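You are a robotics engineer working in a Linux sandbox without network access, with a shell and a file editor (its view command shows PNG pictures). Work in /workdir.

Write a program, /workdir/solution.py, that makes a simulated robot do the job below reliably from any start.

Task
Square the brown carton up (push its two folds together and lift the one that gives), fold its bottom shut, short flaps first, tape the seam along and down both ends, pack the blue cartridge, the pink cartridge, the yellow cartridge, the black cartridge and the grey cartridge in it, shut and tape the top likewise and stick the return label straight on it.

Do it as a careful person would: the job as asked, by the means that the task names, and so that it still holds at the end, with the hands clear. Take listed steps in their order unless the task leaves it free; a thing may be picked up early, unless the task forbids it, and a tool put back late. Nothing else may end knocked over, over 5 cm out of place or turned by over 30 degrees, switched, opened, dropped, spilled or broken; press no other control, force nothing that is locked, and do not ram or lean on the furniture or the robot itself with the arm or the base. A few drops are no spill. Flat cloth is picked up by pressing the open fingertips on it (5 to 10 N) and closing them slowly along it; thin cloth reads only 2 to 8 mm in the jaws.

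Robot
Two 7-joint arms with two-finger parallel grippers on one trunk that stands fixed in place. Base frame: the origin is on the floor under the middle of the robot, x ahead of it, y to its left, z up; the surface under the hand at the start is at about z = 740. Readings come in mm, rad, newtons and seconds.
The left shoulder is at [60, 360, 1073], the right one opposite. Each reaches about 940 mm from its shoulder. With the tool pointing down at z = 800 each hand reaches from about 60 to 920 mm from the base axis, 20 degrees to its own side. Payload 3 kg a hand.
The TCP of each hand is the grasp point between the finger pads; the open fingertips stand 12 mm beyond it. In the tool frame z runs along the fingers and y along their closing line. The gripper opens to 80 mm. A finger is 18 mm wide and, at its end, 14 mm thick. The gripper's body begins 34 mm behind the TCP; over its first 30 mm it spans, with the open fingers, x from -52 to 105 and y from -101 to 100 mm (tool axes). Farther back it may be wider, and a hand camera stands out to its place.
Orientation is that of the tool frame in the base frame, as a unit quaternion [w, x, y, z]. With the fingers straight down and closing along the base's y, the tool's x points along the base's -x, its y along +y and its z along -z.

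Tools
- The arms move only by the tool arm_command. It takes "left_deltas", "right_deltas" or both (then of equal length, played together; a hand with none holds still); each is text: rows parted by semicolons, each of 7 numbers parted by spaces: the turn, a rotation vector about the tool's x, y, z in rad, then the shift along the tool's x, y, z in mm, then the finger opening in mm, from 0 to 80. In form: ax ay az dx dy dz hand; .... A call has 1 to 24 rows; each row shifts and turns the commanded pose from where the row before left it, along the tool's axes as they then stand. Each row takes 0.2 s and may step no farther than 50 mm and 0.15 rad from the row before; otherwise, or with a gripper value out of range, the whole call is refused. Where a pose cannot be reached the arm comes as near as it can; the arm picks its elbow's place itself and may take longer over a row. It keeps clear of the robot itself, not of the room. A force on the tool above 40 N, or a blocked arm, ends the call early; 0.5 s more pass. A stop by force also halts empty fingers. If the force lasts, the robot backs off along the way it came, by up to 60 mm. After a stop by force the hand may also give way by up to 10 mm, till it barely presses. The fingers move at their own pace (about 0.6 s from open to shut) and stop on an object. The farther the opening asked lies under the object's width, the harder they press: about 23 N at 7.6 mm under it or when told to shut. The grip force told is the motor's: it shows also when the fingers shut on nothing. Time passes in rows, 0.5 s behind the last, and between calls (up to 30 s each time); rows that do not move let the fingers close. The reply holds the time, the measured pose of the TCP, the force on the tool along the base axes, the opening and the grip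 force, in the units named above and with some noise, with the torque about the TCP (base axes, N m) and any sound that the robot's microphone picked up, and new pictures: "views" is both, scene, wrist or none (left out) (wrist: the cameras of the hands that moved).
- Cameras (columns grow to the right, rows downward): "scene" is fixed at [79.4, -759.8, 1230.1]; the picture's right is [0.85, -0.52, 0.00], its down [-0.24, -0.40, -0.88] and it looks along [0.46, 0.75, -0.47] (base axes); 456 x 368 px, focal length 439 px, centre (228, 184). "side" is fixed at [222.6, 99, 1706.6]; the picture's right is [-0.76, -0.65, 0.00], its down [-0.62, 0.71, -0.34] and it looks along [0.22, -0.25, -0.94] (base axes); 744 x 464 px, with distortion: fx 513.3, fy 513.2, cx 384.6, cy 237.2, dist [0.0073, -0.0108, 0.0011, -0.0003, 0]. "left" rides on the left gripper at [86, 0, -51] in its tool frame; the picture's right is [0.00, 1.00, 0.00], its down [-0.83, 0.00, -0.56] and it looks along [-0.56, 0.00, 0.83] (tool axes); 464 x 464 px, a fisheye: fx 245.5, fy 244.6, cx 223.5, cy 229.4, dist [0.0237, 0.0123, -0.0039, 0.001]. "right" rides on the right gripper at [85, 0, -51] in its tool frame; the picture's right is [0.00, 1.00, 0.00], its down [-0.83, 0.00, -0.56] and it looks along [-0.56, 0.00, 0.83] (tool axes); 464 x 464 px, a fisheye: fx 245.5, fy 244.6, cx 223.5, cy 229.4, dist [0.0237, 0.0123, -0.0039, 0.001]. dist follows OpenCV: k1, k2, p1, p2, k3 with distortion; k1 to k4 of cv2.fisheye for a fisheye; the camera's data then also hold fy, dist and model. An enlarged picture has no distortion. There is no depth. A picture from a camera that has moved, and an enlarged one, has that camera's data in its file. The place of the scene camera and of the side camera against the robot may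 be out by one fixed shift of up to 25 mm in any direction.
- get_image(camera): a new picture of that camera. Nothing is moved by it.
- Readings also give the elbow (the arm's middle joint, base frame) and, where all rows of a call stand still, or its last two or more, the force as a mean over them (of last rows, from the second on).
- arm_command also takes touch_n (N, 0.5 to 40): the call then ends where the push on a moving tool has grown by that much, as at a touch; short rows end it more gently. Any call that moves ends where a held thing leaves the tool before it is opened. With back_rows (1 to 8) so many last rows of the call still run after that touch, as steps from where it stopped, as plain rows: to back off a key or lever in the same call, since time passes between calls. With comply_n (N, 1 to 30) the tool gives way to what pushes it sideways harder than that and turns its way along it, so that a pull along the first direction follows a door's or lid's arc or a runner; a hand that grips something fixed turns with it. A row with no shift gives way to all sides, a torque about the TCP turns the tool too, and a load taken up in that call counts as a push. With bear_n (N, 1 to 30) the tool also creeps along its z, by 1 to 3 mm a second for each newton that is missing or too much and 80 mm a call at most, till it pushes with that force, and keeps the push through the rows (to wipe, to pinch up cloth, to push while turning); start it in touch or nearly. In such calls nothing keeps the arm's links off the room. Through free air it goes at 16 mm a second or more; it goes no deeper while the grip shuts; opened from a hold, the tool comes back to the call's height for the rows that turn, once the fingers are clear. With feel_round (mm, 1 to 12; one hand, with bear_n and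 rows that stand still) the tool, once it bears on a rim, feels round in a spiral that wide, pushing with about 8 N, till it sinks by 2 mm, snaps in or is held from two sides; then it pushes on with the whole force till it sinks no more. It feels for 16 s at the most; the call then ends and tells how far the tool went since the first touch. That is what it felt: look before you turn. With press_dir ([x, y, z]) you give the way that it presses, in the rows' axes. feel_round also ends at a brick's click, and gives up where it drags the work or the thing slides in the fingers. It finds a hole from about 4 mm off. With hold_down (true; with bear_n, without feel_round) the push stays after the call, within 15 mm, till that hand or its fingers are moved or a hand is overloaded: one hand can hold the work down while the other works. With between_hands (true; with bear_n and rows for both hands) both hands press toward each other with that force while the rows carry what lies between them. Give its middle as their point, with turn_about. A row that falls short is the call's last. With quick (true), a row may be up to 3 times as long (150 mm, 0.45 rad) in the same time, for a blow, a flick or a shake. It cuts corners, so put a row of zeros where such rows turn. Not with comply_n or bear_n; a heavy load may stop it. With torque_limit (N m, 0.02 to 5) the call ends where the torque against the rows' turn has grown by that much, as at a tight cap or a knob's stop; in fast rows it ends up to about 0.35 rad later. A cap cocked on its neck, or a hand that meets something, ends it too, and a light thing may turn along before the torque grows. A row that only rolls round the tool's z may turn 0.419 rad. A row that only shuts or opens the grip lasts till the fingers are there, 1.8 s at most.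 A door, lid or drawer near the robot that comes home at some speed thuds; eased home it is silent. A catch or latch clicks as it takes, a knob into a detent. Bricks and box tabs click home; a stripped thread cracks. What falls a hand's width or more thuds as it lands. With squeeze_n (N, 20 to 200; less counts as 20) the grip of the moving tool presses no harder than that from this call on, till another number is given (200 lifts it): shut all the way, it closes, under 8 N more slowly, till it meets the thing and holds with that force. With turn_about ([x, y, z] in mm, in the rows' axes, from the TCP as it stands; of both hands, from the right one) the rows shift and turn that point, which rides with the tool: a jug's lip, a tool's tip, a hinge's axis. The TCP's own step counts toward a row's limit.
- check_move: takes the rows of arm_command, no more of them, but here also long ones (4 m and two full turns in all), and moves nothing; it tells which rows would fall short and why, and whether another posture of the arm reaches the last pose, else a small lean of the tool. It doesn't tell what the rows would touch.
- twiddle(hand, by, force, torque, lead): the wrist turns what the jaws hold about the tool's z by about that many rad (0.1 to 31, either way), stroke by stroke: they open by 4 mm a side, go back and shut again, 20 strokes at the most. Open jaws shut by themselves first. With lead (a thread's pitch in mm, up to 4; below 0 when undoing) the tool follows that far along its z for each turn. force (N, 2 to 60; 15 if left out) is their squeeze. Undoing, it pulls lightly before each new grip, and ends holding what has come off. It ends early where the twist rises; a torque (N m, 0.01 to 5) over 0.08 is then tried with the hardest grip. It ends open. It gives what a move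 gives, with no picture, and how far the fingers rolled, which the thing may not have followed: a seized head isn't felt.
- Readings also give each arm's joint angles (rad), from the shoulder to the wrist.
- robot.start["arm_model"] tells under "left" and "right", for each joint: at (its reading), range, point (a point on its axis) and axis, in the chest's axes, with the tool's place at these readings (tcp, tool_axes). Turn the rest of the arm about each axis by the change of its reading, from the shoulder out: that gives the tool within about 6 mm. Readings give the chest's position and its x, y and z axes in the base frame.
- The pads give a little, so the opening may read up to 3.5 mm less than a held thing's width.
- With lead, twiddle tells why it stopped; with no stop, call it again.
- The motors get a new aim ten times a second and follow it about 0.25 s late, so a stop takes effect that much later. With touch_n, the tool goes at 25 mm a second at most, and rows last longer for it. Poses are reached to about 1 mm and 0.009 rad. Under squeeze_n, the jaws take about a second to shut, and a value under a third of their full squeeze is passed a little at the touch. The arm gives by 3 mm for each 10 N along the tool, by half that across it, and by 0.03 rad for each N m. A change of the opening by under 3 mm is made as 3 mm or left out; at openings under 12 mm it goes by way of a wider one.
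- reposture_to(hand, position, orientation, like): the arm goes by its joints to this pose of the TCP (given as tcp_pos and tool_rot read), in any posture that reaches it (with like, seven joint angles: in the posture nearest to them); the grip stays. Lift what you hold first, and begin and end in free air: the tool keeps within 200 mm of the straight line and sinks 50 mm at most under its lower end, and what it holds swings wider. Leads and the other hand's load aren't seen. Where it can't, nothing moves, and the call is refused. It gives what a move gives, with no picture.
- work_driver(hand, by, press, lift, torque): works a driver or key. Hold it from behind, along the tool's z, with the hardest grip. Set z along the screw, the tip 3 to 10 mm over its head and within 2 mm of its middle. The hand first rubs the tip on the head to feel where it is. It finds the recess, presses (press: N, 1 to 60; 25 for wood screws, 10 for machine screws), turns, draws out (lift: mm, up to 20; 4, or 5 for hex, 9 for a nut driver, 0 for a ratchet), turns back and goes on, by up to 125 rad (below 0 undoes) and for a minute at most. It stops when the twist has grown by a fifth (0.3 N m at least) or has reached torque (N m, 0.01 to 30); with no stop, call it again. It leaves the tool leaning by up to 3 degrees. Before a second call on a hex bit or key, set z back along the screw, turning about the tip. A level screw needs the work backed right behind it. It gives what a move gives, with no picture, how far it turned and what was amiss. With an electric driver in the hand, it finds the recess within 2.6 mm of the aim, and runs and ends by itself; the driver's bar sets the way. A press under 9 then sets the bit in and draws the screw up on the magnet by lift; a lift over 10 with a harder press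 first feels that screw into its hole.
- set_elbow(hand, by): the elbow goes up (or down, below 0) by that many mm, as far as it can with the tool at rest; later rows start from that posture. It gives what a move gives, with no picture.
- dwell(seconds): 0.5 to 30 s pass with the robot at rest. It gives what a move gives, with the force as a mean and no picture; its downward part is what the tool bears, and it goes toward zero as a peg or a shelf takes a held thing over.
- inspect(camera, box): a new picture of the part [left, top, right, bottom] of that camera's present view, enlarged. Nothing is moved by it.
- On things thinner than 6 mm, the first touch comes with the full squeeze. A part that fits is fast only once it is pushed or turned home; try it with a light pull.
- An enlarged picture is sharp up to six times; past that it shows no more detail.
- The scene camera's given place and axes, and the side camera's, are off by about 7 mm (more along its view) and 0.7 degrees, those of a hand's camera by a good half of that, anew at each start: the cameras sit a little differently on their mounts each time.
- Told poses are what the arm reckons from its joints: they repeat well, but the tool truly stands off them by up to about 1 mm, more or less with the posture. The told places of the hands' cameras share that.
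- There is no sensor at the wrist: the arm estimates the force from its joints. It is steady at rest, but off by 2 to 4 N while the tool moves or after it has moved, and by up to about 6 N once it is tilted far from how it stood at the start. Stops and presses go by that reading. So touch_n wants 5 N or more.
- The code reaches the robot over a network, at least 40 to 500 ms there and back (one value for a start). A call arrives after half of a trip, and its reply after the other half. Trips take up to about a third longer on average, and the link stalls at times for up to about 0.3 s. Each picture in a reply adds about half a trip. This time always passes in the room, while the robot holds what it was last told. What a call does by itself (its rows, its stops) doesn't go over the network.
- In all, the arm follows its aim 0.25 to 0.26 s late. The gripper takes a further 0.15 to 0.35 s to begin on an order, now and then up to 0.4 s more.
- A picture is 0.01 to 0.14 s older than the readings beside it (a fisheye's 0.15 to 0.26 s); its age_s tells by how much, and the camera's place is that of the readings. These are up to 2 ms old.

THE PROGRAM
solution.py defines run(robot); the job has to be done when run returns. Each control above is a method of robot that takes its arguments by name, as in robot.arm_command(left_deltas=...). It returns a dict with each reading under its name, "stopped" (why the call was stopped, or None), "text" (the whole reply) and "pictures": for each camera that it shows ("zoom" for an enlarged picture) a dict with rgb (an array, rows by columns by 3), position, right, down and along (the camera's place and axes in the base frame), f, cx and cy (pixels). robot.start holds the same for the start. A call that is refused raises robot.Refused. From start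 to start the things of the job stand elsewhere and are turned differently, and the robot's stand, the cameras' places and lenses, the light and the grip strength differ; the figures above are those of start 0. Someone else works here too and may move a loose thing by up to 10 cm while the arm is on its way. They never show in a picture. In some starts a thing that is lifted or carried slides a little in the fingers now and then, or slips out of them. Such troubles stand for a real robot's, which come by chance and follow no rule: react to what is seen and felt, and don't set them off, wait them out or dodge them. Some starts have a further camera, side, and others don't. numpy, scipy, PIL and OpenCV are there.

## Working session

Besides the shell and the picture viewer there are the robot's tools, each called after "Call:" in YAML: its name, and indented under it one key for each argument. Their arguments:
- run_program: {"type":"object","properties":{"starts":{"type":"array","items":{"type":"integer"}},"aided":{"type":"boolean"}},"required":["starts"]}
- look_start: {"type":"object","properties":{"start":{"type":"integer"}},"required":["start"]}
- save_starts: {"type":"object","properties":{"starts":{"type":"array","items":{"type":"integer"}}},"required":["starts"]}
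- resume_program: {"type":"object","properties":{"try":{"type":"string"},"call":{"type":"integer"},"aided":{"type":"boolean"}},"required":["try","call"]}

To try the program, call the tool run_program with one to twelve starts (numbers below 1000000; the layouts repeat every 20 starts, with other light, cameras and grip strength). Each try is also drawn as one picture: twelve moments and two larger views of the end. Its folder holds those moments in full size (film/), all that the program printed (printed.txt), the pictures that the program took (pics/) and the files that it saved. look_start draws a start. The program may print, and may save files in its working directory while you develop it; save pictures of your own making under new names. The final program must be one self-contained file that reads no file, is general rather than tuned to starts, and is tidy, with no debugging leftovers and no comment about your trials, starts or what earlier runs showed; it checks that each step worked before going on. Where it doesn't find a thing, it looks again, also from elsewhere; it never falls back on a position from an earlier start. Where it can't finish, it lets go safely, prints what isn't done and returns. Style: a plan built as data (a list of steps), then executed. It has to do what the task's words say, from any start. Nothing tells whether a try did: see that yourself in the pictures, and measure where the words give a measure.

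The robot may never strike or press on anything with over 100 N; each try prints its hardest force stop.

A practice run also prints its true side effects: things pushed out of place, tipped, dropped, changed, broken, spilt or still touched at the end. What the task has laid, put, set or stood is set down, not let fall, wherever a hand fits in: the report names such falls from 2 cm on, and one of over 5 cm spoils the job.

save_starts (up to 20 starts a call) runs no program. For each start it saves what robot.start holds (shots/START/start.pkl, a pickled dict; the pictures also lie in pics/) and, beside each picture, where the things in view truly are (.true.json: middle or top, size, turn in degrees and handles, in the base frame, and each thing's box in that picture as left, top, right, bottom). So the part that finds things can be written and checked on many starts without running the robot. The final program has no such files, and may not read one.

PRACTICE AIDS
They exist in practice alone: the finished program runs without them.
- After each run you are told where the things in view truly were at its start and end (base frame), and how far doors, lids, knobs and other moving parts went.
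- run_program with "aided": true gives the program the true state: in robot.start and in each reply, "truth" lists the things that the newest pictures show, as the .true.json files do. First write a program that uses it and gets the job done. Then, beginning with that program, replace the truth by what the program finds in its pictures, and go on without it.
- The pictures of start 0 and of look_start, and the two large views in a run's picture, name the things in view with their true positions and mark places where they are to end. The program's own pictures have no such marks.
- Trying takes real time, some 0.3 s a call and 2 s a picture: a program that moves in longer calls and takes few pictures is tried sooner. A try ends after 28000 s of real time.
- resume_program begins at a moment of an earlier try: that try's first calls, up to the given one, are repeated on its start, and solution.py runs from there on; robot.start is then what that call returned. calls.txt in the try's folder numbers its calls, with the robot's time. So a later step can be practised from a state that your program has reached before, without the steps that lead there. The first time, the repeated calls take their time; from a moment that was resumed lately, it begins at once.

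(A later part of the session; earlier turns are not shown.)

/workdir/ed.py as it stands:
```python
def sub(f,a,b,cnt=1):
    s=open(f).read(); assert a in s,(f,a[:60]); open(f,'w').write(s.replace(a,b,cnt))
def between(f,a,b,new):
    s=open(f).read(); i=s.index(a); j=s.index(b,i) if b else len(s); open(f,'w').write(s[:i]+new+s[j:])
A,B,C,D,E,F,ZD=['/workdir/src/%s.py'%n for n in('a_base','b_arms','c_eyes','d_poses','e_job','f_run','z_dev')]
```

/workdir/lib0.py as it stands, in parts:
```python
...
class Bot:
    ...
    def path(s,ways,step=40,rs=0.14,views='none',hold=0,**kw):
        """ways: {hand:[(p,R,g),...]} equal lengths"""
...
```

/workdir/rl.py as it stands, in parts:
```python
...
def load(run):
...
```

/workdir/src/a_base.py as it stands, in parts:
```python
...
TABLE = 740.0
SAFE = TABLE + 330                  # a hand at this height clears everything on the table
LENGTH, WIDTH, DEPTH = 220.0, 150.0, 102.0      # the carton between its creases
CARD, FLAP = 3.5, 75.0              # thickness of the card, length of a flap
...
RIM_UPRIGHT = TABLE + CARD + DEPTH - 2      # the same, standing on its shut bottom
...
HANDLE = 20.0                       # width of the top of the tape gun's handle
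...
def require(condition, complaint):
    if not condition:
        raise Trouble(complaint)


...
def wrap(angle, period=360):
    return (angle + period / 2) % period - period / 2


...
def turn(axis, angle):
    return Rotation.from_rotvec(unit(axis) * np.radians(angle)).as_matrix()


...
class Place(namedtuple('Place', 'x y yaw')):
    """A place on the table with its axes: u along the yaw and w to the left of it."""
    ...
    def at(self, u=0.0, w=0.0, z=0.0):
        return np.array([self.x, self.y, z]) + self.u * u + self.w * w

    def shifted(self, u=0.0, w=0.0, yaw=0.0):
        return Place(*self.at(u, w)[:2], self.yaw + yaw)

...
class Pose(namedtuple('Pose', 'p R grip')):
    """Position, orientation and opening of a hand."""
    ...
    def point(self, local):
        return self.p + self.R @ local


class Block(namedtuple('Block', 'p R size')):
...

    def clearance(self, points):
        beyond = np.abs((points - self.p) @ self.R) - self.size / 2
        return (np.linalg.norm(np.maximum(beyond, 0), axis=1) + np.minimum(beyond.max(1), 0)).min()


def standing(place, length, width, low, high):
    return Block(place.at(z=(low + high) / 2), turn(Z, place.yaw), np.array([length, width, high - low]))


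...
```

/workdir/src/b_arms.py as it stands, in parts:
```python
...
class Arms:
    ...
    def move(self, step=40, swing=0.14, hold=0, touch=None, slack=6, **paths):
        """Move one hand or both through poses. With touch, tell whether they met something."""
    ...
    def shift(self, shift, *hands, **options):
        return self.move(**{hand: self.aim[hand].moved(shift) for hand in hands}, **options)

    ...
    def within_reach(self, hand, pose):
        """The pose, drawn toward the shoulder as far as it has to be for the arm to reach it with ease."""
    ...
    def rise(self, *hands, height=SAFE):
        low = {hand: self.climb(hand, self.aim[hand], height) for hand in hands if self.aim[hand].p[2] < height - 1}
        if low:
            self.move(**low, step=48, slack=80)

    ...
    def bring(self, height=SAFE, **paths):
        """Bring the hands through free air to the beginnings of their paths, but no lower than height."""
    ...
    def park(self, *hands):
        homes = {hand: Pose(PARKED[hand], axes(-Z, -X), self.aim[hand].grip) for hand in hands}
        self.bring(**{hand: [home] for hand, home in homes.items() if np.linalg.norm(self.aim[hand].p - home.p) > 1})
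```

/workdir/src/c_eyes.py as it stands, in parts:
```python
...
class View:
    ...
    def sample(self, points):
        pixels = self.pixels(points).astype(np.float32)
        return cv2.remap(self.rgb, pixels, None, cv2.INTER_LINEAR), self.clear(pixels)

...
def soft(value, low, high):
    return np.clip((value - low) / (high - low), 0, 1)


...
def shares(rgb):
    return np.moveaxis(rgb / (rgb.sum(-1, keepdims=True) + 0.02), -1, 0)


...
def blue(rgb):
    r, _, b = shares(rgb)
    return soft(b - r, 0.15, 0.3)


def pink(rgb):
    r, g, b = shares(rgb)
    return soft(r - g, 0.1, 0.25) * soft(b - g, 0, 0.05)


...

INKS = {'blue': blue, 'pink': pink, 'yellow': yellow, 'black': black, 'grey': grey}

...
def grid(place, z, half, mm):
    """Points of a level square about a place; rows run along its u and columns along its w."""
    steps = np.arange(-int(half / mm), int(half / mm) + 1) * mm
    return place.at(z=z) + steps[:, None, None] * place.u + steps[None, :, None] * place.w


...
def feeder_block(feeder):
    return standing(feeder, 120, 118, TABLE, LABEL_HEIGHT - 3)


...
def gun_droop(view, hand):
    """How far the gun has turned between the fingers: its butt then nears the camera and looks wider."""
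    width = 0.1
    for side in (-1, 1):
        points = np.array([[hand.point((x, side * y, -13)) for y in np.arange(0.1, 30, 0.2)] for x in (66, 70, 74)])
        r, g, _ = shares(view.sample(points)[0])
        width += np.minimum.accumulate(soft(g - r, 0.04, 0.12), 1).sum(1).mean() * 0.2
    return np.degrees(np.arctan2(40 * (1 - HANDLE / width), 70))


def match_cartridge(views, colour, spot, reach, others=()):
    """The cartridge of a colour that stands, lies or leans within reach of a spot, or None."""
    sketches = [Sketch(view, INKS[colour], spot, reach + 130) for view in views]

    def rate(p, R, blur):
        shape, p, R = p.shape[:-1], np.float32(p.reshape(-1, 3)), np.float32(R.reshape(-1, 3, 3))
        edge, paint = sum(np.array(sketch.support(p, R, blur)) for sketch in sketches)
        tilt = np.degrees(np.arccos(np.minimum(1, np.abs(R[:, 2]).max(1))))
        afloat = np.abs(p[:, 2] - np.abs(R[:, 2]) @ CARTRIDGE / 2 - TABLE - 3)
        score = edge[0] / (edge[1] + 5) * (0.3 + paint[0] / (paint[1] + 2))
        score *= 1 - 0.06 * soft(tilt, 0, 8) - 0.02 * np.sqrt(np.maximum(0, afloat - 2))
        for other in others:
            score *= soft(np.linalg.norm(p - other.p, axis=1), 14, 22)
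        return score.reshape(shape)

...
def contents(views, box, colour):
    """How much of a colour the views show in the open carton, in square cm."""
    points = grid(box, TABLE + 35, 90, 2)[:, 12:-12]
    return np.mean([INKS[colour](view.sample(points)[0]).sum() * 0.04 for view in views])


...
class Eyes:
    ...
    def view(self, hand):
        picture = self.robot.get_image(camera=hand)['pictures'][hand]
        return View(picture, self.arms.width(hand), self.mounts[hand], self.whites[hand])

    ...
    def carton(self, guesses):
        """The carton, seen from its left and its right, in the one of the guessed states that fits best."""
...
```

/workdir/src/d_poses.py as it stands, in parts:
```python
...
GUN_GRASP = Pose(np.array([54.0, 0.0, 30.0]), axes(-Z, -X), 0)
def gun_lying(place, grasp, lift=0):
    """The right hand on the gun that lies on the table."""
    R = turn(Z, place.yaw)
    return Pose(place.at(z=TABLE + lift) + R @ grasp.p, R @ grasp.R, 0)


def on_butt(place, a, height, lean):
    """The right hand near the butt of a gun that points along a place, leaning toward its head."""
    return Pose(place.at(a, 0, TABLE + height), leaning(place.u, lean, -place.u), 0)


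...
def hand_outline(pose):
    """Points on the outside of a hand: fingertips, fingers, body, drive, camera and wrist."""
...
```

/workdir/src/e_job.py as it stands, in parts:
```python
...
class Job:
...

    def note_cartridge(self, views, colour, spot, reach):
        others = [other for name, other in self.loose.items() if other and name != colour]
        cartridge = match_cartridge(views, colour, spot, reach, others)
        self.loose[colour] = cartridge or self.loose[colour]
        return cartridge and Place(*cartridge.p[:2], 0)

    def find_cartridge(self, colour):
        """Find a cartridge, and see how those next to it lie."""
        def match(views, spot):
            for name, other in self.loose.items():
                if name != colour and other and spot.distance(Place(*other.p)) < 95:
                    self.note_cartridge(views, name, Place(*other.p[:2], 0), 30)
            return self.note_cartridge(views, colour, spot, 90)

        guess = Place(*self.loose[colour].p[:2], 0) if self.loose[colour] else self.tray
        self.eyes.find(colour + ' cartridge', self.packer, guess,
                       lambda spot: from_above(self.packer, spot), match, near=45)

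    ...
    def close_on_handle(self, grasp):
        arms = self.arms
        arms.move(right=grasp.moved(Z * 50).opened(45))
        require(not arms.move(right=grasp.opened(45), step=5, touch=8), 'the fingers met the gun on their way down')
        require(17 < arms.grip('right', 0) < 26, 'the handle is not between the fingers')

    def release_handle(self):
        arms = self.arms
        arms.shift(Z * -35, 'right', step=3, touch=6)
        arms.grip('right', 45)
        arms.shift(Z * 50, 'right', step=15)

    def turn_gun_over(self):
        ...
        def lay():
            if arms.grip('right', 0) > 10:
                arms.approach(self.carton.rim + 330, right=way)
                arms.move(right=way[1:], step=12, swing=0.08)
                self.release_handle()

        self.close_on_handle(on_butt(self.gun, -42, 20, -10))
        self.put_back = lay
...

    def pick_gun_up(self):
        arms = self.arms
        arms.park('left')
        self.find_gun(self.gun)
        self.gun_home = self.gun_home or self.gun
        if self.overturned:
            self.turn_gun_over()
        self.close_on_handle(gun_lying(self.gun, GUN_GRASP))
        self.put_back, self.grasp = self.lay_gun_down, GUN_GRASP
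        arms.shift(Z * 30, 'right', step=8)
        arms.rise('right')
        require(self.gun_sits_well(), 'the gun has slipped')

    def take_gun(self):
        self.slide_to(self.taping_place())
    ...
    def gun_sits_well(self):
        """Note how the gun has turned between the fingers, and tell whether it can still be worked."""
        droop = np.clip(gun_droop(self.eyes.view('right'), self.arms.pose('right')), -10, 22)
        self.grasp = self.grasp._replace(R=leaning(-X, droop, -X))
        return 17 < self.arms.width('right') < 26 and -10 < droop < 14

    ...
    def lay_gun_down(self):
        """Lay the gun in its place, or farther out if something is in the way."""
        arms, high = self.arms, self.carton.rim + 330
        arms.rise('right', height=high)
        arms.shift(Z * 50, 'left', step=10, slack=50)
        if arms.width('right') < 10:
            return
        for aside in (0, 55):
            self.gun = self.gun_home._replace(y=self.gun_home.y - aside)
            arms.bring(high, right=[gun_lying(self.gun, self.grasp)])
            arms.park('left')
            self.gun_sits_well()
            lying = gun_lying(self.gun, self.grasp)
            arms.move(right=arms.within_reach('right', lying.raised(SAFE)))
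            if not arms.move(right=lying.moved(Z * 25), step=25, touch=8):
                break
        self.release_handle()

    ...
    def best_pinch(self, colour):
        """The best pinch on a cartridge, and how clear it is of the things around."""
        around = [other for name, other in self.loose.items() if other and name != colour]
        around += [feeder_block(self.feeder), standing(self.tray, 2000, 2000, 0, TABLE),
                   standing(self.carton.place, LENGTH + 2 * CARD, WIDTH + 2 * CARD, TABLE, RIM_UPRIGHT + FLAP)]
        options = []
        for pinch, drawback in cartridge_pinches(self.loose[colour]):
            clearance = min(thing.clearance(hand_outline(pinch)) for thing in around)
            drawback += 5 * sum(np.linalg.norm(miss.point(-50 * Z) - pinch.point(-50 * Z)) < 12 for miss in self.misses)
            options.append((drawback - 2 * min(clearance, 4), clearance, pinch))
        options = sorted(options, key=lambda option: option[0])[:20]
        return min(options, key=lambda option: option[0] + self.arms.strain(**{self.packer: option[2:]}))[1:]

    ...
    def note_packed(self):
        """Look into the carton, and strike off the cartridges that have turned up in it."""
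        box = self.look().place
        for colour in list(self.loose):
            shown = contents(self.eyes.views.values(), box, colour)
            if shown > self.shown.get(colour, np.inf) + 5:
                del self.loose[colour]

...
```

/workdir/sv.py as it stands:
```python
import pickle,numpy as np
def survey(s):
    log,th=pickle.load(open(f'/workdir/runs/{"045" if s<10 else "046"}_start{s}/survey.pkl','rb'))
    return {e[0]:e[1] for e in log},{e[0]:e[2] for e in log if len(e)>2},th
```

```bash
cd /workdir; cat > t11.py <<'E'
from rl import *
import glob
for run in [os.path.basename(d) for d in sorted(glob.glob('runs/09[15]_*'))]:
    L=load(run)
    es=[e for e in L if e[0]=='contents']
    es2=[e for e in es if 'black cartridge' in e[4] and np.hypot(*(np.array(e[4]['black cartridge']['centre'][:2])-e[2][0][:2]))<100]
    if not es2: continue
    for k in (0,1):
        e=es[0]; rgb=e[1][k].sample(grid(e[2][0], TABLE + 35, 90, 2)[:, 12:-12])[0]; r,_,b=shares(rgb); s=r-b
        o='card sat %s light %s'%(np.percentile(s,[1,5,50,95]),np.percentile(rgb.mean(-1),[1,50]))
        e=es2[-1]
        for c in ('black','grey'):
            t=e[4].get(c+' cartridge')
            if not t: continue
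            P=Place(*t['centre'][:2],t['yaw']); rgb=e[1][k].sample(np.array([[P.at(u,w,787) for u in range(-20,21,4)] for w in (-5,0,5)]))[0]; r,_,b=shares(rgb)
            o+=' | %s sat %s l %.2f'%(c,np.percentile(r-b,[10,50,90]),rgb.mean())
        print(run,k,o)
E
python3 t11.py
```

```text
091_start30 0 card sat [0.23 0.25 0.32 0.46] light [0.13 0.31] | black sat [-0.01  0.01  0.1 ] l 0.16 | grey sat [-0.02 -0.02 -0.01] l 0.63
091_start30 1 card sat [0.23 0.25 0.3  0.44] light [0.12 0.3 ] | black sat [0.06 0.09 0.14] l 0.07 | grey sat [-0.02 -0.02 -0.01] l 0.45
091_start32 0 card sat [0.2  0.22 0.29 0.44] light [0.14 0.34] | black sat [-0.05 -0.03  0.01] l 0.16 | grey sat [-0.03 -0.03 -0.02] l 0.66
091_start32 1 card sat [0.21 0.23 0.29 0.43] light [0.12 0.3 ] | black sat [-0.01  0.01  0.06] l 0.07 | grey sat [-0.03 -0.03 -0.02] l 0.47
091_start35 0 card sat [0.2  0.22 0.3  0.45] light [0.15 0.37] | black sat [0.03 0.05 0.11] l 0.23 | grey sat [-0.02 -0.01 -0.01] l 0.72
091_start35 1 card sat [0.21 0.23 0.29 0.43] light [0.17 0.4 ] | black sat [0.06 0.09 0.13] l 0.17 | grey sat [-0.02 -0.02 -0.01] l 0.70
095_start20 0 card sat [0.25 0.28 0.37 0.51] light [0.1  0.27] | black sat [0.09 0.12 0.24] l 0.13 | grey sat [-0.03 -0.02 -0.02] l 0.71
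095_start20 1 card sat [0.25 0.27 0.34 0.48] light [0.14 0.31] | black sat [0.14 0.15 0.18] l 0.12 | grey sat [-0.02 -0.02 -0.02] l 0.63
095_start36 0 card sat [0.2  0.21 0.31 0.4 ] light [0.14 0.3 ] | black sat [-0.02 -0.01  0.01] l 0.31 | grey sat [-0.02 -0.02 -0.01] l 0.77
095_start36 1 card sat [0.14 0.19 0.22 0.32] light [0.2  0.42] | black sat [0.   0.01 0.02] l 0.19 | grey sat [-0.02 -0.01 -0.01] l 0.63
095_start37 0 card sat [0.24 0.27 0.39 0.51] light [0.13 0.31] | black sat [0.01 0.07 0.34] l 0.15 | grey sat [-0.03 -0.02 -0.02] l 0.64
095_start37 1 card sat [0.25 0.28 0.38 0.49] light [0.12 0.27] | black sat [0.11 0.15 0.28] l 0.08 | grey sat [-0.02 -0.02 -0.01] l 0.50
095_start39 0 card sat [0.19 0.22 0.32 0.48] light [0.09 0.29] | black sat [-0.01  0.01  0.32] l 0.16 | grey sat [-0.02 -0.02  0.  ] l 0.59
095_start39 1 card sat [0.22 0.25 0.31 0.43] light [0.16 0.33] | black sat [0.03 0.05 0.31] l 0.12 | grey sat [-0.02 -0.02 -0.01] l 0.58
```

```bash
cd /workdir; python3 - <<'E'
from ed import *
sub(C,'''INKS = {''','''def drab(rgb):
    """Much less brown than most of the picture, as black and grey look within the carton."""
    r, _, b = shares(rgb)
    return soft((r - b) / np.median(r - b), 0.65, 0.45) * soft(r - b, -0.15, -0.08)


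INKS = {''')
sub(C,"""    return np.mean([INKS[colour](view.sample(points)[0]).sum() * 0.04 for view in views])""","""    ink = drab if colour in ('black', 'grey') else INKS[colour]
    return np.mean([ink(view.sample(points)[0]).sum() * 0.04 for view in views])""")
E
cat > t11.py <<'E'
from rl import *
import glob
for run in [os.path.basename(d) for d in sorted(glob.glob('runs/09[15]_*'))]:
    L=load(run)
    seen=set(); row=[]
    for e in L:
        if e[0]=='contents' and e[1][0].file not in seen:
            seen.add(e[1][0].file); box=[a for a in e[2] if isinstance(a,Place)][0]
            n=sum(np.hypot(*(np.array(v['centre'][:2])-box[:2]))<100 for k,v in e[4].items() if k.endswith('cartridge'))
            row.append('%d:%.0f'%(n,contents(e[1],box,'black')))
    print(run,*row[:9])
E
python3 t11.py
```

```text
091_start30 0:0 1:7 2:7 3:6 4:18 5:42
091_start31
091_start32 0:0 1:6 2:7 3:5 4:17 5:40
091_start35 0:0 1:7 2:9 3:7 4:18 5:40
095_start20 0:0 1:6 2:9 3:8 4:16 4:17 4:17 4:16
095_start34
095_start36 0:1 1:7 2:10 3:8 4:21 5:42
095_start37 0:1 1:7 2:12 3:9 4:17 5:39
095_start38 0:1 1:7 2:8 3:7 3:7 3:7 3:7
095_start39 0:1 1:7 2:8 3:7 3:7 4:18 5:40
```

```bash
cd /workdir; python3 - <<'E'
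from ed import *
sub(C,"""np.mean([ink(view.sample(points)[0]).sum() * 0.04 for view in views])""","""np.mean([cv2.erode(ink(view.sample(points)[0]), np.ones((3, 3))).sum() * 0.04 for view in views])""")
E
sed -i "s/row.append('%d:%.0f'%(n,contents(e\[1\],box,'black')))/row.append('%d:'%n+'\/'.join('%.0f'%contents(e[1],box,c) for c in COLOURS[:4]))/" t11.py; python3 t11.py
```

```text
091_start30 0:0/0/1/0 1:17/0/1/0 2:13/18/1/1 3:13/16/23/1 4:12/10/21/9 5:13/10/21/30
091_start31
091_start32 0:0/0/9/0 1:16/0/10/0 2:13/18/8/1 3:12/15/27/0 4:12/10/28/8 5:13/10/28/29
091_start35 0:0/0/11/0 1:14/0/11/0 2:12/17/10/2 3:12/13/32/2 4:11/9/34/9 5:12/9/31/29
095_start20 0:0/0/31/0 1:16/0/28/0 2:14/17/20/2 3:14/15/46/2 4:14/10/46/8 4:14/10/47/7 4:14/10/43/8 4:14/9/44/7
095_start34
095_start36 0:0/0/0/0 1:10/0/0/0 2:10/16/0/3 3:10/12/16/2 4:10/8/17/12 5:11/8/18/32
095_start37 0:0/0/47/0 1:17/0/42/0 2:14/18/31/4 3:14/14/57/2 4:13/10/54/7 5:14/10/44/28
095_start38 0:0/0/29/0 1:15/0/28/0 2:14/17/22/1 3:14/13/46/1 3:14/13/46/0 3:14/13/47/1 3:14/13/45/1
095_start39 0:0/0/5/0 1:16/0/5/0 2:12/18/3/2 3:12/14/25/1 3:12/13/26/1 4:13/10/27/9 5:13/10/25/29
```

```bash
cd /workdir; for t in "0.75, 0.6" "0.85, 0.65"; do sed -i "s/np.median(r - b), [0-9., ]*)/np.median(r - b), $t)/" src/c_eyes.py; sed -i 's/COLOURS\[:4\]/COLOURS[3:4]/' t11.py; python3 t11.py | grep :; done
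```

```text
091_start30 0:0 1:0 2:7 3:6 4:13 5:35
091_start32 0:0 1:0 2:7 3:3 4:11 5:31
091_start35 0:1 1:1 2:8 3:6 4:13 5:33
095_start20 0:0 1:0 2:9 3:8 4:13 4:13 4:13 4:12
095_start36 0:4 1:6 2:8 3:6 4:17 5:36
095_start37 0:2 1:1 2:11 3:8 4:12 5:33
095_start38 0:1 1:0 2:9 3:7 3:6 3:7 3:7
095_start39 0:1 1:1 2:8 3:6 3:6 4:13 5:33
091_start30 0:3 1:1 2:12 3:12 4:18 5:38
091_start32 0:3 1:1 2:12 3:9 4:16 5:35
091_start35 0:6 1:2 2:14 3:13 4:18 5:35
095_start20 0:5 1:1 2:13 3:14 4:17 4:17 4:16 4:16
095_start36 0:17 1:17 2:19 3:17 4:25 5:39
095_start37 0:14 1:6 2:18 3:18 4:24 5:38
095_start38 0:6 1:3 2:14 3:13 3:13 3:14 3:13
095_start39 0:6 1:3 2:13 3:13 3:12 4:19 5:36
```

```bash
cd /workdir; python3 - <<'E'
from ed import *
between(C,"    return soft((r - b) / np.median","\n\n\nINKS","    return soft((r - b) / np.median(r - b), 0.75, 0.6) * (1 - blue(rgb) - pink(rgb))")
E
python3 t11.py | grep :;  sed -i "s/np.median(r - b), [0-9., ]*)/np.median(r - b), 0.7, 0.55)/" src/c_eyes.py; python3 t11.py | grep :
```

```text
091_start30 0:0 1:1 2:2 3:2 4:11 5:32
091_start32 0:0 1:1 2:1 3:1 4:10 5:31
091_start35 0:1 1:3 2:4 3:4 4:12 5:33
095_start20 0:0 1:1 2:2 3:2 4:9 4:9 4:9 4:9
095_start36 0:4 1:9 2:5 3:5 4:17 5:36
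095_start37 0:2 1:1 2:2 3:2 4:9 5:30
095_start38 0:1 1:1 2:1 3:2 3:2 3:2 3:2
095_start39 0:1 1:2 2:3 3:3 3:3 4:12 5:32
091_start30 0:0 1:1 2:2 3:1 4:11 5:32
091_start32 0:0 1:1 2:1 3:1 4:9 5:30
091_start35 0:0 1:3 2:3 3:3 4:11 5:32
095_start20 0:0 1:1 2:1 3:1 4:8 4:8 4:9 4:8
095_start36 0:1 1:4 2:4 3:3 4:16 5:35
095_start37 0:0 1:1 2:1 3:1 4:8 5:29
095_start38 0:0 1:1 2:1 3:1 3:1 3:1 3:1
095_start39 0:0 1:1 2:3 3:3 3:3 4:11 5:31
```

```bash
cd /workdir; cat mock.py | cut -c1-220; cat > t12.py <<'E'
from rl import *
def gun_droop2(view, hand):
    width = 0.1
    for side in (-1, 1):
        points = np.array([[hand.point((x, side * y, -13)) for y in np.arange(0.1, 30, 0.2)] for x in (66, 70, 74)])
        rgb=view.sample(points)[0]
        r, g, _ = shares(rgb)
        width += np.minimum.accumulate(np.maximum(soft(g - r, 0.04, 0.12),soft(rgb[...,0],0.06,0.03)), 1).sum(1).mean() * 0.2
    return np.degrees(np.arctan2(40 * (1 - HANDLE / width), 70))
for run in ('095_start34','095_start37'):
  for name,V,args,r,t in load(run):
    if name=='gun_droop':
        v=V[0]; R=v.told@np.array([[0,1,0],[-.829,0,-.559],[-.559,0,.829]]); p=v.picture['position']-R@[85,0,-51]
        g=t.get('green tape gun'); c,h=((np.array(x)-p)@R for x in (g['centre'],g['handles'][0]))
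        print('%.1f %.1f %.1f true %.1f'%(r,gun_droop(v,Pose(p,R,0)),gun_droop2(v,Pose(p,R,0)),np.degrees((c[2]-h[2])/93)),c,h)
E
python3 t12.py
```

```text
"""kinematic dry run: python3 mock.py 0 3 5"""
import sys,os,time
os.environ['OMP_NUM_THREADS']='1'
import off,pickle,numpy as np
from off import spheres,gap,own,K,ARM
from o2 import HP,boxdist
from sv import survey
exec(''.join(open('/workdir/src/%s.py'%n).read()+'\n' for n in('a_base','b_arms','c_eyes','d_poses','e_job','f_run')))
np.set_printoptions(precision=2,suppress=True,linewidth=200)
JOB0=sum(open('/workdir/src/%s.py'%n).read().count('\n')+1 for n in('a_base','b_arms','c_eyes','d_poses'))
def layout(s):
    f='/workdir/v/layout%d.pkl'%s
    if not os.path.exists(f):
        P,poses,th=survey(s); M=pickle.load(open('/workdir/mounts.pkl','rb')); W=white_of(View(P['v2']['right'])); V=[View(P[v]['right'],80,M[s]['right'],W) for v in('v0','v1','v2','v3')]
        c=th['brown carton']; F=Place(*c['centre'][:2],c['yaw']).shifted(75)
        g=rough_place(V,green,gun_shape,Place(550,-600,0),784,350,range(-180,180,8))
        pickle.dump((th,tuple(g),tuple(table_edge(V[2],F))),open(f,'wb'))
    return pickle.load(open(f,'rb'))
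GUNPTS=np.array([(-61,0,30,14),(0,0,30,14),(60,0,30,14),(223,-32,29,22),(180,-10,29,22)]+[(120+27*cos(a),24+27*sin(a),29,25) for a in range(0,360,60)],float)
class Mock:
    class Refused(Exception): pass
    def __init__(s,n):
        s.th,g,e=layout(n); s.gun,s.edge=Place(*g),Place(*e); s.q={h:np.array(ARM[h]['at'],float) for h in HANDS}; s.g={h:80 for h in HANDS}; s.notes={}; s.step=''; s.t=0; s.job=None
        s.cmd={h:s.fk(h) for h in HANDS}; s.start=dict(s.read(),arm_model=ARM); s.start['chest position']=[0,0,1073.]
        l=s.th.get('carton leaflet'); s.leaf=Place(*l['centre'][:2],l['yaw']+90) if l else Place(s.edge.x+510,-250,0)
        s.P=lambda n,dy=0:Place(*s.th[n]['centre'][:2],s.th[n]['yaw']+dy); s.left=list(COLOURS)
    def fk(s,h): p,R,_,_=K[h].forward(s.q[h][None]); return Pose(p[0],R[0],0)
    def read(s):
        r={'stopped':None}
        for h in HANDS:
            p=s.fk(h); w=s.g[h] or {'stand_up':3,'pack':23,'lay_label':0.3}.get(s.step.split(':')[-1],22)
            r.update({h+'_tcp_pos':p.p,h+'_tool_rot':np.roll(Rotation.from_matrix(p.R).as_quat(),1),h+'_grip_width':w,h+'_wrist_force':np.array([0,0,11.*(h=='right' and 'tape' in s.step and (p.p[2]-s.job.carton.rim)<186+
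        return r
    def note(s,k,v,limit):
        if v<limit:
            if os.environ.get('DBG')==k: print(s.step,k,round(v),s.q['left'],s.q['right'],s.fk('left').p,s.fk('right').p)
            if k[:5] in('short','limit','carto'):
                import traceback; k+='@%d'%[f.lineno-JOB0 for f in traceback.extract_stack() if f.name==s.step.split(':')[1]][0]
            d=s.notes.setdefault(s.step,{}); d[k]=min(d.get(k,1e9),round(v))
    def check(s,hands):
        s.note('gap',gap(s.q['left'],s.q['right']),30)
        for h in hands:
            p=s.fk(h); P=HP@p.R.T+p.p; S=spheres(h,s.q[h],True); s.note('own'+h[0],own(h,s.q[h]),20)
            F=np.array([p.point(np.array([x,y*(s.g[h]/2+14),12.])) for x in(-9,9) for y in(-1,1)])
            B=np.r_[np.c_[P,np.zeros(len(P))],S[9:-6]]
            s.note('table'+h[0],(B[:,2]-B[:,3]).min()-740,8)
            if h=='right' and s.job.put_back==s.job.lay_gun_down:
                G=(GUNPTS[:,:3]-GUN_GRASP.p)@GUN_GRASP.R@p.R.T+p.p; B=np.r_[B,np.c_[G,GUNPTS[:,3]]]
                s.note('butt',np.hypot(*(G[0]-K[h].points[0])[:2])-130,10)
                if 'return' in s.step or not isinstance(hands,dict): s.note('gun-box',boxdist(G,s.job.carton.place,(113,78),s.job.carton.rim+66)-25,20)
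                L=spheres('left',s.q['left']); s.note('gun-left',(np.linalg.norm(G[:,None]-L[None,:,:3],axis=2)-L[None,:,3]-GUNPTS[:,3,None]).min(),15)
            elif 'gun' not in s.step:
                A=np.r_[B,np.c_[F,np.zeros(4)]]; d=A[:,:3]-s.gun.at(120,24); s.note('gun'+h[0],min((np.hypot(np.maximum(np.hypot(d[:,0],d[:,1])-52,0),np.maximum(d[:,2]-794,0))-A[:,3]).min(),boxdist(A[:,:3],s.gun,(62,10),
            d=B[:,:3]-s.leaf.at(z=873); n=-s.leaf.u*0.81+Z*0.59; up=s.leaf.u*0.59+Z*0.81
            s.note('leaf'+h[0],(np.linalg.norm([np.maximum(d@n,0),np.maximum(abs(d@s.leaf.w)-210,0),np.maximum(d@up-165,0)],axis=0)-B[:,3]).min(),int(os.environ.get('LEAF',25)))
            if 'pack' in s.step and p.p[1]>s.job.carton.place.y+130:
                c=s.job.carton.place; d=B[:,:3]-c.at(-113,0,830); s.note('carton'+h[0],(np.linalg.norm([d@c.u,np.maximum(abs(d@c.w)-78,0),np.maximum(abs(d[:,2])-88,0)],axis=0)-B[:,3]).min(),18)
            A=np.r_[P,F] if 'label' not in s.step else P
            s.note('feeder'+h[0],boxdist(A,s.P('label feeder'),(60,59),815),6)
            A=np.r_[P,F] if 'pack' not in s.step else P
            s.note('cartr'+h[0],min([boxdist(A,s.P(c+' cartridge'),(44,12),784) for c in s.left]+[99]),6)
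    def arm_command(s,views=None,touch_n=None,**k):
        rows={h:[[float(v) for v in r.split()] for r in k[h+'_deltas'].split(';')] for h in HANDS if h+'_deltas' in k}
        for i in range(len(list(rows.values())[0])):
            s.t+=0.2
            for h in rows:
                r=rows[h][i]; c=s.cmd[h]; assert np.linalg.norm(r[:3])<0.15 and np.linalg.norm(r[3:6])<50
                s.cmd[h]=c=Pose(c.p+c.R@r[3:6],c.R@Rotation.from_rotvec(r[:3]).as_matrix(),0); s.g[h]=r[6]
                s.q[h]=K[h].solve(c,s.q[h][None],5)[0][0]; f=s.fk(h)
                if np.linalg.norm(f.p-c.p)>1: s.q[h]=K[h].solve(c,s.q[h][None],12)[0][0]; f=s.fk(h)
                s.note('short'+h[0],-np.linalg.norm(f.p-c.p),-2); m=np.r_[s.q[h]-K[h].low,K[h].high-s.q[h]]; s.note('limit'+h[0]+'%+d'%((m.argmin()%7+1)*(m.argmin()//7*2-1)),100*m.min(),6)
            if i%2==0: s.check(rows)
            if touch_n==6 and i==3: return dict(s.read(),stopped='as much as was asked')
        s.t+=0.7; return s.read()
    def reposture_to(s,hand,position,orientation,like):
        pose=Pose(np.array(position),Rotation.from_quat(np.roll(orientation,-1)).as_matrix(),0); q,c=K[hand].solve(pose,np.array([like]),4); qs=np.linspace(s.q[hand],q[0],12)
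        p=K[hand].forward(qs)[0]; d=p[-1]-p[0]; t=np.clip((p-p[0])@d/(d@d+1e-9),0,1); dev=np.linalg.norm(p-p[0]-t[:,None]*d,axis=1).max(); sink=min(p[0,2],p[-1,2])-p[:,2].min()
        g=[gap(x,s.q['right']) if hand=='left' else gap(s.q['left'],x) for x in qs]
        why='reach' if np.linalg.norm(p[-1]-pose.p)>2 else 'dev' if dev>200 else 'sink' if sink>50 else 'gap' if min(g[1:])<min(55,g[0]) else None
        if why: d=s.notes.setdefault(s.step,{}); k='no%s_%s'%(hand[0],why); d[k]=d.get(k,0)+1; raise s.Refused(why)
        for x in qs: s.q[hand]=x; s.check([hand])
        s.cmd[hand]=pose; s.t+=2.7; return s.read()
    def dwell(s,seconds): s.t+=seconds; return s.read()
def dry(n,first=0,last=99):
    r=Mock(n); G=globals(); job=r.job=Job(r)
    Eyes.view=lambda s,h:None
    def mc(views,guesses,spot):
        c=guesses[0]; P=np.concatenate(c.shape()); d=P-r.gun.at(120,24)
        r.note('box-gun',min((np.hypot(np.maximum(np.hypot(d[:,0],d[:,1])-52,0),np.maximum(d[:,2]-794,0))).min(),boxdist(P,r.gun,(62,10),784)),10)
        r.note('box-tray',boxdist(P,Place(*np.mean([r.P(k+' cartridge') for k in COLOURS],0)),(57,150),784),5); r.note('box-edge',P[P[:,2]<748,0].min()-r.edge.x,0)
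        return 0.8,c
    G.update(match_carton=mc,match_gun=lambda v,s,f:r.gun,contents=lambda v,b,c:20.*(c not in r.left),tape_contrasts=lambda *a:{},gun_droop=lambda *a:float(os.environ.get('DROOP',1)),
      match_cartridge=lambda v,c,*a:standing(r.P(c+' cartridge').shifted(-2),84,24,743,783),match_label=lambda v,s,z=815:r.P('return label',90) if z==815 else s if 'press' in r.step else None,
      find_mounts=lambda *a:job.eyes.mounts,white_of=lambda v:1,table_edge=lambda *a:r.edge,cartridges=lambda *a:{c:r.P(c+' cartridge') for c in COLOURS},
      rough_place=lambda v,c,*a:r.P('brown carton').shifted(75) if c is brown else r.P('pink cartridge') if c is not navy else r.P('label feeder',90),View=lambda *a:None)
    Eyes.view=lambda s,h:type('V',(),{'picture':0})
    out=''; take=Job.take_cartridge
    def tk(j,c,p):
        if p.grip<41 or abs(p.R[2,2]+0.891)>0.01 or p.R[1,0]<0: r.note('pinch%d_%d'%(p.grip,np.degrees(np.arccos(-p.R[2,2]))*np.sign(p.R[1,0])),0,1)
        r.left.remove(c); return take(j,c,p)
    Job.take_cartridge=tk
    for i,st in enumerate(PLAN[:last+1]):
        r.step='%d:%s'%(i,st.action.__name__)
        try: st.action(job,*st.arguments)
        except Trouble as e: out='FAIL %s %s'%(r.step,e); break
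    print(n,'edge %d spot %d %d gap %d t%d'%(r.edge.x,*job.spot[:2],job.left_limit-job.right_limit,r.t),out,'\n    '+' | '.join(k.split(':')[0]+' '+' '.join('%s=%d'%x for x in v.items()) for k,v in ((k,{a:b for a,b in v.
if __name__=='__main__':
    a=[x for x in sys.argv[1:] if '=' not in x]; o=dict(x.split('=') for x in sys.argv[1:] if '=' in x)
    ns=[int(x) for x in a] or range(20)
    for n in ns: layout(n)
    import multiprocessing as mp
    with mp.Pool(2,maxtasksperchild=1) as p: p.starmap(dry,[(n,0,int(o.get('last',99))) for n in ns],1)
2.8 1.5 1.5 true 1.5 [-33.07  17.7    2.64] [60.4   0.07  0.29]
-78.2 -62.6 14.9 true 11.5 [-31.78  17.17   8.8 ] [60.48  0.07 -9.85]
11.1 10.7 10.7 true 8.4 [-32.7   17.77   6.83] [59.97  0.67 -6.77]
0.9 0.4 0.4 true 0.6 [-33.07  17.64   2.31] [60.46  0.34  1.31]
6.6 -12.5 17.8 true 15.8 [-30.11  17.32  11.11] [ 59.3    0.06 -14.51]
18.1 17.8 17.8 true 19.6 [-41.64  17.53  17.84] [ 46.46   0.23 -13.93]
1.4 0.4 0.4 true 0.7 [-32.05  17.82   2.38] [61.47  0.45  1.32]
-23.7 -31.8 15.0 true 11.1 [-31.26  17.64   8.81] [60.26  0.05 -9.18]
7.5 7.0 7.0 true 5.7 [-30.52  17.6    4.86] [61.83  0.15 -4.42]
-89.4 -89.5 15.9 true 12.0 [-30.1   17.18   8.96] [ 61.06  -0.31 -10.44]
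16.2 15.9 15.9 true 11.6 [-30.44  17.29   8.16] [ 60.8   -0.23 -10.6 ]
1.1 0.2 0.2 true 0.1 [-32.27  17.56   1.36] [61.06  0.42  1.24]
2.9 1.8 1.8 true 1.5 [-32.19  17.45   3.16] [60.78  0.05  0.68]
2.8 1.9 1.9 true 2.0 [-32.57  17.03   3.51] [61.4  -0.2   0.23]
2.8 2.2 2.2 true 1.7 [-32.6   17.3    2.88] [60.67 -0.04  0.04]
0.6 -0.1 -0.1 true -0.1 [-33.22  17.48   2.05] [59.65 -0.24  2.26]
0.5 0.0 0.0 true -0.1 [-32.9   17.58   2.04] [60.48 -0.07  2.15]
0.8 0.3 0.3 true 0.0 [-32.81  17.66   1.21] [60.61 -0.53  1.14]
1.1 0.3 0.3 true -0.2 [-32.66  16.49   1.97] [61.42 -0.48  2.28]
3.4 2.8 2.8 true 1.5 [-32.24  16.95   1.95] [60.76 -0.27 -0.42]
3.5 2.9 2.9 true 1.7 [-33.76  18.05   1.85] [60.59  0.15 -0.91]
```

```bash
cd /workdir; cp -r src old/src_ctx12a; python3 - <<'E'
from ed import *
between(C,"        r, g, _ = shares(view.sample(points)[0])\n        width","\n\n\ndef match_cartridge","""        rgb = view.sample(points)[0]
        r, g, _ = shares(rgb)
        handle = np.maximum(soft(g - r, 0.04, 0.12), soft(rgb[..., 0], 0.06, 0.03))     # black where it is too near
        width += np.minimum.accumulate(handle, 1).sum(1).mean() * 0.2
    return np.degrees(np.arctan(0.46 * (1 - HANDLE / width)))""")
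sub(E,"-10 < droop < 14","-10 < droop < 12")
# blocks
sub(A,"""    def clearance(self, points):
        beyond = np.abs((points - self.p) @ self.R) - self.size / 2
        return (np.linalg.norm(np.maximum(beyond, 0), axis=1) + np.minimum(beyond.max(1), 0)).min()""",
"""    def distances(self, points):
        beyond = np.abs((points - self.p) @ self.R) - self.size / 2
        return np.linalg.norm(np.maximum(beyond, 0), axis=1) + np.minimum(beyond.max(1), 0)""")
sub(E,"thing.clearance(hand_outline(pinch))","thing.distances(hand_outline(pinch)).min()")
sub(C,"score *= soft(np.linalg.norm(p - other.p, axis=1), 14, 22)","score *= soft(other.distances(p), 1, 8)")
sub(C,'''spot, reach, others=()):
    """The cartridge of a colour that stands, lies or leans within reach of a spot, or None."""''','''spot, reach, others):
    """The cartridge of a colour that stands, lies or leans near a spot, outside the other things, or None."""''')
sub(E,"""    def note_cartridge(self, views, colour, spot, reach):
        others = [other for name, other in self.loose.items() if other and name != colour]
        cartridge = match_cartridge(views, colour, spot, reach, others)
""","""    def around(self, colour):
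        \"\"\"The things that stand near a cartridge.\"\"\"
        return [feeder_block(self.feeder)] + [other for name, other in self.loose.items() if other and name != colour]

    def note_cartridge(self, views, colour, spot, reach):
        cartridge = match_cartridge(views, colour, spot, reach, self.around(colour))
""")
sub(E,"""        guess = Place(*self.loose[colour].p[:2], 0) if self.loose[colour] else self.tray
""","""        guess = Place(*self.loose[colour].p[:2], 0) if self.loose[colour] else self.tray
        self.loose[colour] = None
""")
sub(E,"""        around = [other for name, other in self.loose.items() if other and name != colour]
        around += [feeder_block(self.feeder), standing(self.tray, 2000, 2000, 0, TABLE),
                   standing(self.carton.place, LENGTH + 2 * CARD, WIDTH + 2 * CARD, TABLE, RIM_UPRIGHT + FLAP)]
""","""        around = [*self.around(colour), standing(self.tray, 2000, 2000, 0, TABLE),
                  standing(self.carton.place, LENGTH + 2 * CARD, WIDTH + 2 * CARD, TABLE, RIM_UPRIGHT + FLAP)]
""")
sub(E,"np.inf) + 5:","np.inf) + 3.5:")
# gentle gun
sub(D,'''def on_butt(''','''def gun_raising(place, grasp, yaw):
    """The way on which the lying gun is lifted and swung till it hangs head down, where its weight can't turn it."""
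    way = [gun_lying(place, grasp, lift) for lift in (30, 170)]
    for share in np.linspace(0, 1, 6)[1:]:
        turned = place.shifted(yaw=wrap(yaw - place.yaw) * share)
        R = turn(turned.w, 90 * share) @ gun_lying(turned, grasp).R
        way.append(Pose(way[1].p + Z * 250 * np.sqrt(share), R, 0))
    return way


def on_butt(''')
sub(E,"""        self.close_on_handle(gun_lying(self.gun, GUN_GRASP))
        self.put_back, self.grasp = self.lay_gun_down, GUN_GRASP
        arms.shift(Z * 30, 'right', step=8)
        arms.rise('right')
        require(self.gun_sits_well(), 'the gun has slipped')
""","""        self.close_on_handle(gun_lying(self.gun, GUN_GRASP))
        self.put_back, self.grasp = self.lay_gun_down, GUN_GRASP
        way = self.gun_way(self.gun)
        arms.move(right=way[0], step=6)
        arms.move(right=way[1:], step=14, swing=0.06, slack=100)
        require(self.gun_sits_well(), 'the gun has slipped')
""")
sub(E,"""    def pick_gun_up(self):""","""    def gun_way(self, place):
        return [self.arms.within_reach('right', pose) if pose.p[2] > SAFE - 200 else pose
                for pose in gun_raising(place, self.grasp, self.carton.place.yaw + 90)]

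    def pick_gun_up(self):""")
between(E,"        for aside in (0, 55):","        self.release_handle()\n\n    def return_gun","""        arms.bring(high, right=self.gun_way(self.gun_home)[::-1])
        arms.park('left')
        self.gun_sits_well()
        for aside in (0, 55):
            self.gun = self.gun_home._replace(y=self.gun_home.y - aside)
            way = self.gun_way(self.gun)
            arms.move(right=way[1 if aside else -1:0:-1], step=14, swing=0.06, slack=100)
            if not arms.move(right=way[0], step=25, touch=8):
                break
""")
sub(E,"arms.shift(Z * -35, 'right', step=3, touch=6)","arms.shift(Z * -40, 'right', step=3, touch=6)")
E
time python3 mock.py last=9
```

```text
0 edge 246 spot 435 -227 gap 477 t453  
    
1 edge 249 spot 435 -325 gap 513 t478  
    2 gunr=7
2 edge 296 spot 435 -282 gap 462 t455  
    
3 edge 445 spot 580 -256 gap 506 t476  
    
4 edge 348 spot 483 -229 gap 516 t455  
    
5 edge 297 spot 435 -365 gap 504 t478  
    
6 edge 348 spot 483 -291 gap 456 t477  
    
7 edge 346 spot 481 -293 gap 444 t476  
    
8 edge 250 spot 435 -304 gap 482 t480  
    1 box-edge=-17 | 2 gunr=7
9 edge 297 spot 435 -266 gap 476 t455  
    
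10 edge 252 spot 435 -284 gap 474 t454  
    
11 edge 299 spot 435 -321 gap 482 t479  
    1 box-tray=4 box-edge=-6
12 edge 245 spot 435 -291 gap 499 t478  
    2 gunr=7
13 edge 247 spot 435 -171 gap 502 t455  
    2 gunr=7
14 edge 349 spot 484 -262 gap 477 t477  
    
15 edge 245 spot 435 -313 gap 503 t479  
    2 gunr=7
16 edge 442 spot 577 -274 gap 484 t477  
    
17 edge 349 spot 484 -266 gap 477 t477  
    
18 edge 297 spot 435 -258 gap 437 t454  
    1 box-gun=7 | 2 gunr=4
19 edge 250 spot 435 -228 gap 475 t454  
    
real	1m0.654s
user	1m59.025s
sys	0m0.234s
```

```bash
cd /workdir; sed -n '/^#12 /,/^#13 /p' runs/095_start37/printed.txt | grep -v '^ *$' | cut -c1-120 | sed 's/  */ /g' | grep -v RP; for s in 36 38 39 20; do sed -n '/^#12 /,/^#13 /p' runs/095_start$s/printed.txt | grep carton; done;  sed -n '/^#9 /,/^#10 /p' runs/095_start37/printed.txt | grep -v '^ *$' | cut -c1-120 | sed 's/  */ /g' | grep -v RP | head -20
```

```text
#12 spread @286 t635
 289 l [ 390 -232 889] F[0 2 4] g79.8 r [ 574 -297 888] F[0 1 0] g80.0 
 290 l [ 346 -218 810] F[-3 2 7] g40.2 r [ 619 -313 812] F[4 0 4] g39.8 
 292 l [ 332 -212 876] F[0 1 2] g60.4 r [ 633 -317 876] F[0 0 0] g60.1 
 293 l [ 331 -212 1070] F[1 3 3] g60.4 r [ 633 -317 1070] F[-1 1 -1] g60.1 
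 296 l [ 519 -126 1199] F[0 1 2] g80.0 r [ 445 -404 1199] F[0 0 0] g80.0 
 298 carton 0.63 (481 -265 -110) s92 L-83 -69 S-1 1 err 1.4 -2.0 0.3 | wall 88 -84 -83 0 -0
FAILED 298 [('spread', 1608), ('require', 49)]
Could not spread the long top flaps: a long flap stands up again
#12 spread @300 t671
 303 l [ 518 -126 1199] F[-2 -1 1] g80.0 r [ 444 -404 1200] F[-1 0 -1] g80.0 
 305 carton 0.64 (481 -265 -110) s92 L-83 -72 S-1 1 err 1.3 -1.8 0.3 | wall 88 -84 -83 0 -0
 308 l [ 334 -212 884] F[1 2 3] g52.0 r [ 627 -317 885] F[0 0 0] g52.0 
 309 l [ 347 -217 810] F[-2 3 8] g39.9 r [ 616 -313 812] F[0 0 6] g40.0 
 311 l [ 332 -211 876] F[0 3 1] g60.0 r [ 632 -318 876] F[ 0 1 -2] g60.1 
 312 l [ 332 -211 1070] F[1 2 1] g60.0 r [ 631 -319 1070] F[0 0 0] g60.1 
 315 l [ 519 -125 1199] F[0 2 0] g80.0 r [ 444 -404 1200] F[1 0 0] g80.0 
 317 carton 0.63 (481 -264 -110) s92 L-85 -73 S-1 1 err 1.2 -2.2 0.2 | wall 88 -86 -86 0 -0
#13 pack @317 t705
    271 carton 0.59 (579 -273 -107) s92 L-85 -82 S-0 2 err -0.8 0.0 0.1 | wall 88 -83 -84 0 -0
    259 carton 0.63 (433 -256 -111) s92 L-82 -75 S0 3 err 1.3 -0.4 0.3 | wall 88 -83 -83 0 -0
    260 carton 0.65 (434 -221 -108) s92 L-85 -81 S-1 1 err -1.6 -0.5 -0.5 | wall 88 -82 -84 0 0
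    260 carton 0.71 (442 -228 -108) s91 L-79 -83 S-1 1 err 1.0 -0.5 0.3 | wall 88 -89 -79 0 -0
#9 return_gun @206 t477
 207 r [ 457 -343 1249] F[-1 2 -4] g21.9/34 
 208 l [ 450 -282 974] F[1 1 2] g69.8 
 211 l [ 451 -281 1069] F[1 1 1] g69.8 
 214 droop 2.8 true 1.6 c [-31.4 17.3 2. ] grasp 55.0
 215 r [ 496 -578 1070] F[ 0 1 -4] g21.9/34 
 216 r [ 495 -578 886] F[-2 0 2] g0.0/25 stopped in row 8 (right hand): the held thing left the tool; the commande
FAILED 216 [('return_gun', 1551), ('lay_gun_down', 1544)]
Could not put the tape gun back after the bottom: stopped in row 8 (right hand): the held thing left the tool; the comma
 217 r [ 495 -579 1246] F[ 0 -1 0] g0.0/26 
 218 l [ 480 400 1140] F[ 0 -2 2] g69.8 
 219 r [ 495 -578 1246] F[0 0 1] g13.9 
#9 return_gun @221 t508
 223 r [ 494 -578 940] F[0 0 2] g80.0 
 224 gun (436 -630 7) err -1.4 -0.0 -0.0
 225 r [ 494 -578 1070] F[-1 0 0] g80.0 
 227 r [ 489 -624 940] F[ 0 -1 1] g80.0 
 228 gun (436 -631 7) err -1.4 -0.6 -0.1
 229 r [ 490 -625 819] F[0 0 0] g45.0 
 230 r [ 489 -624 770] F[0 1 1] g45.0 
```

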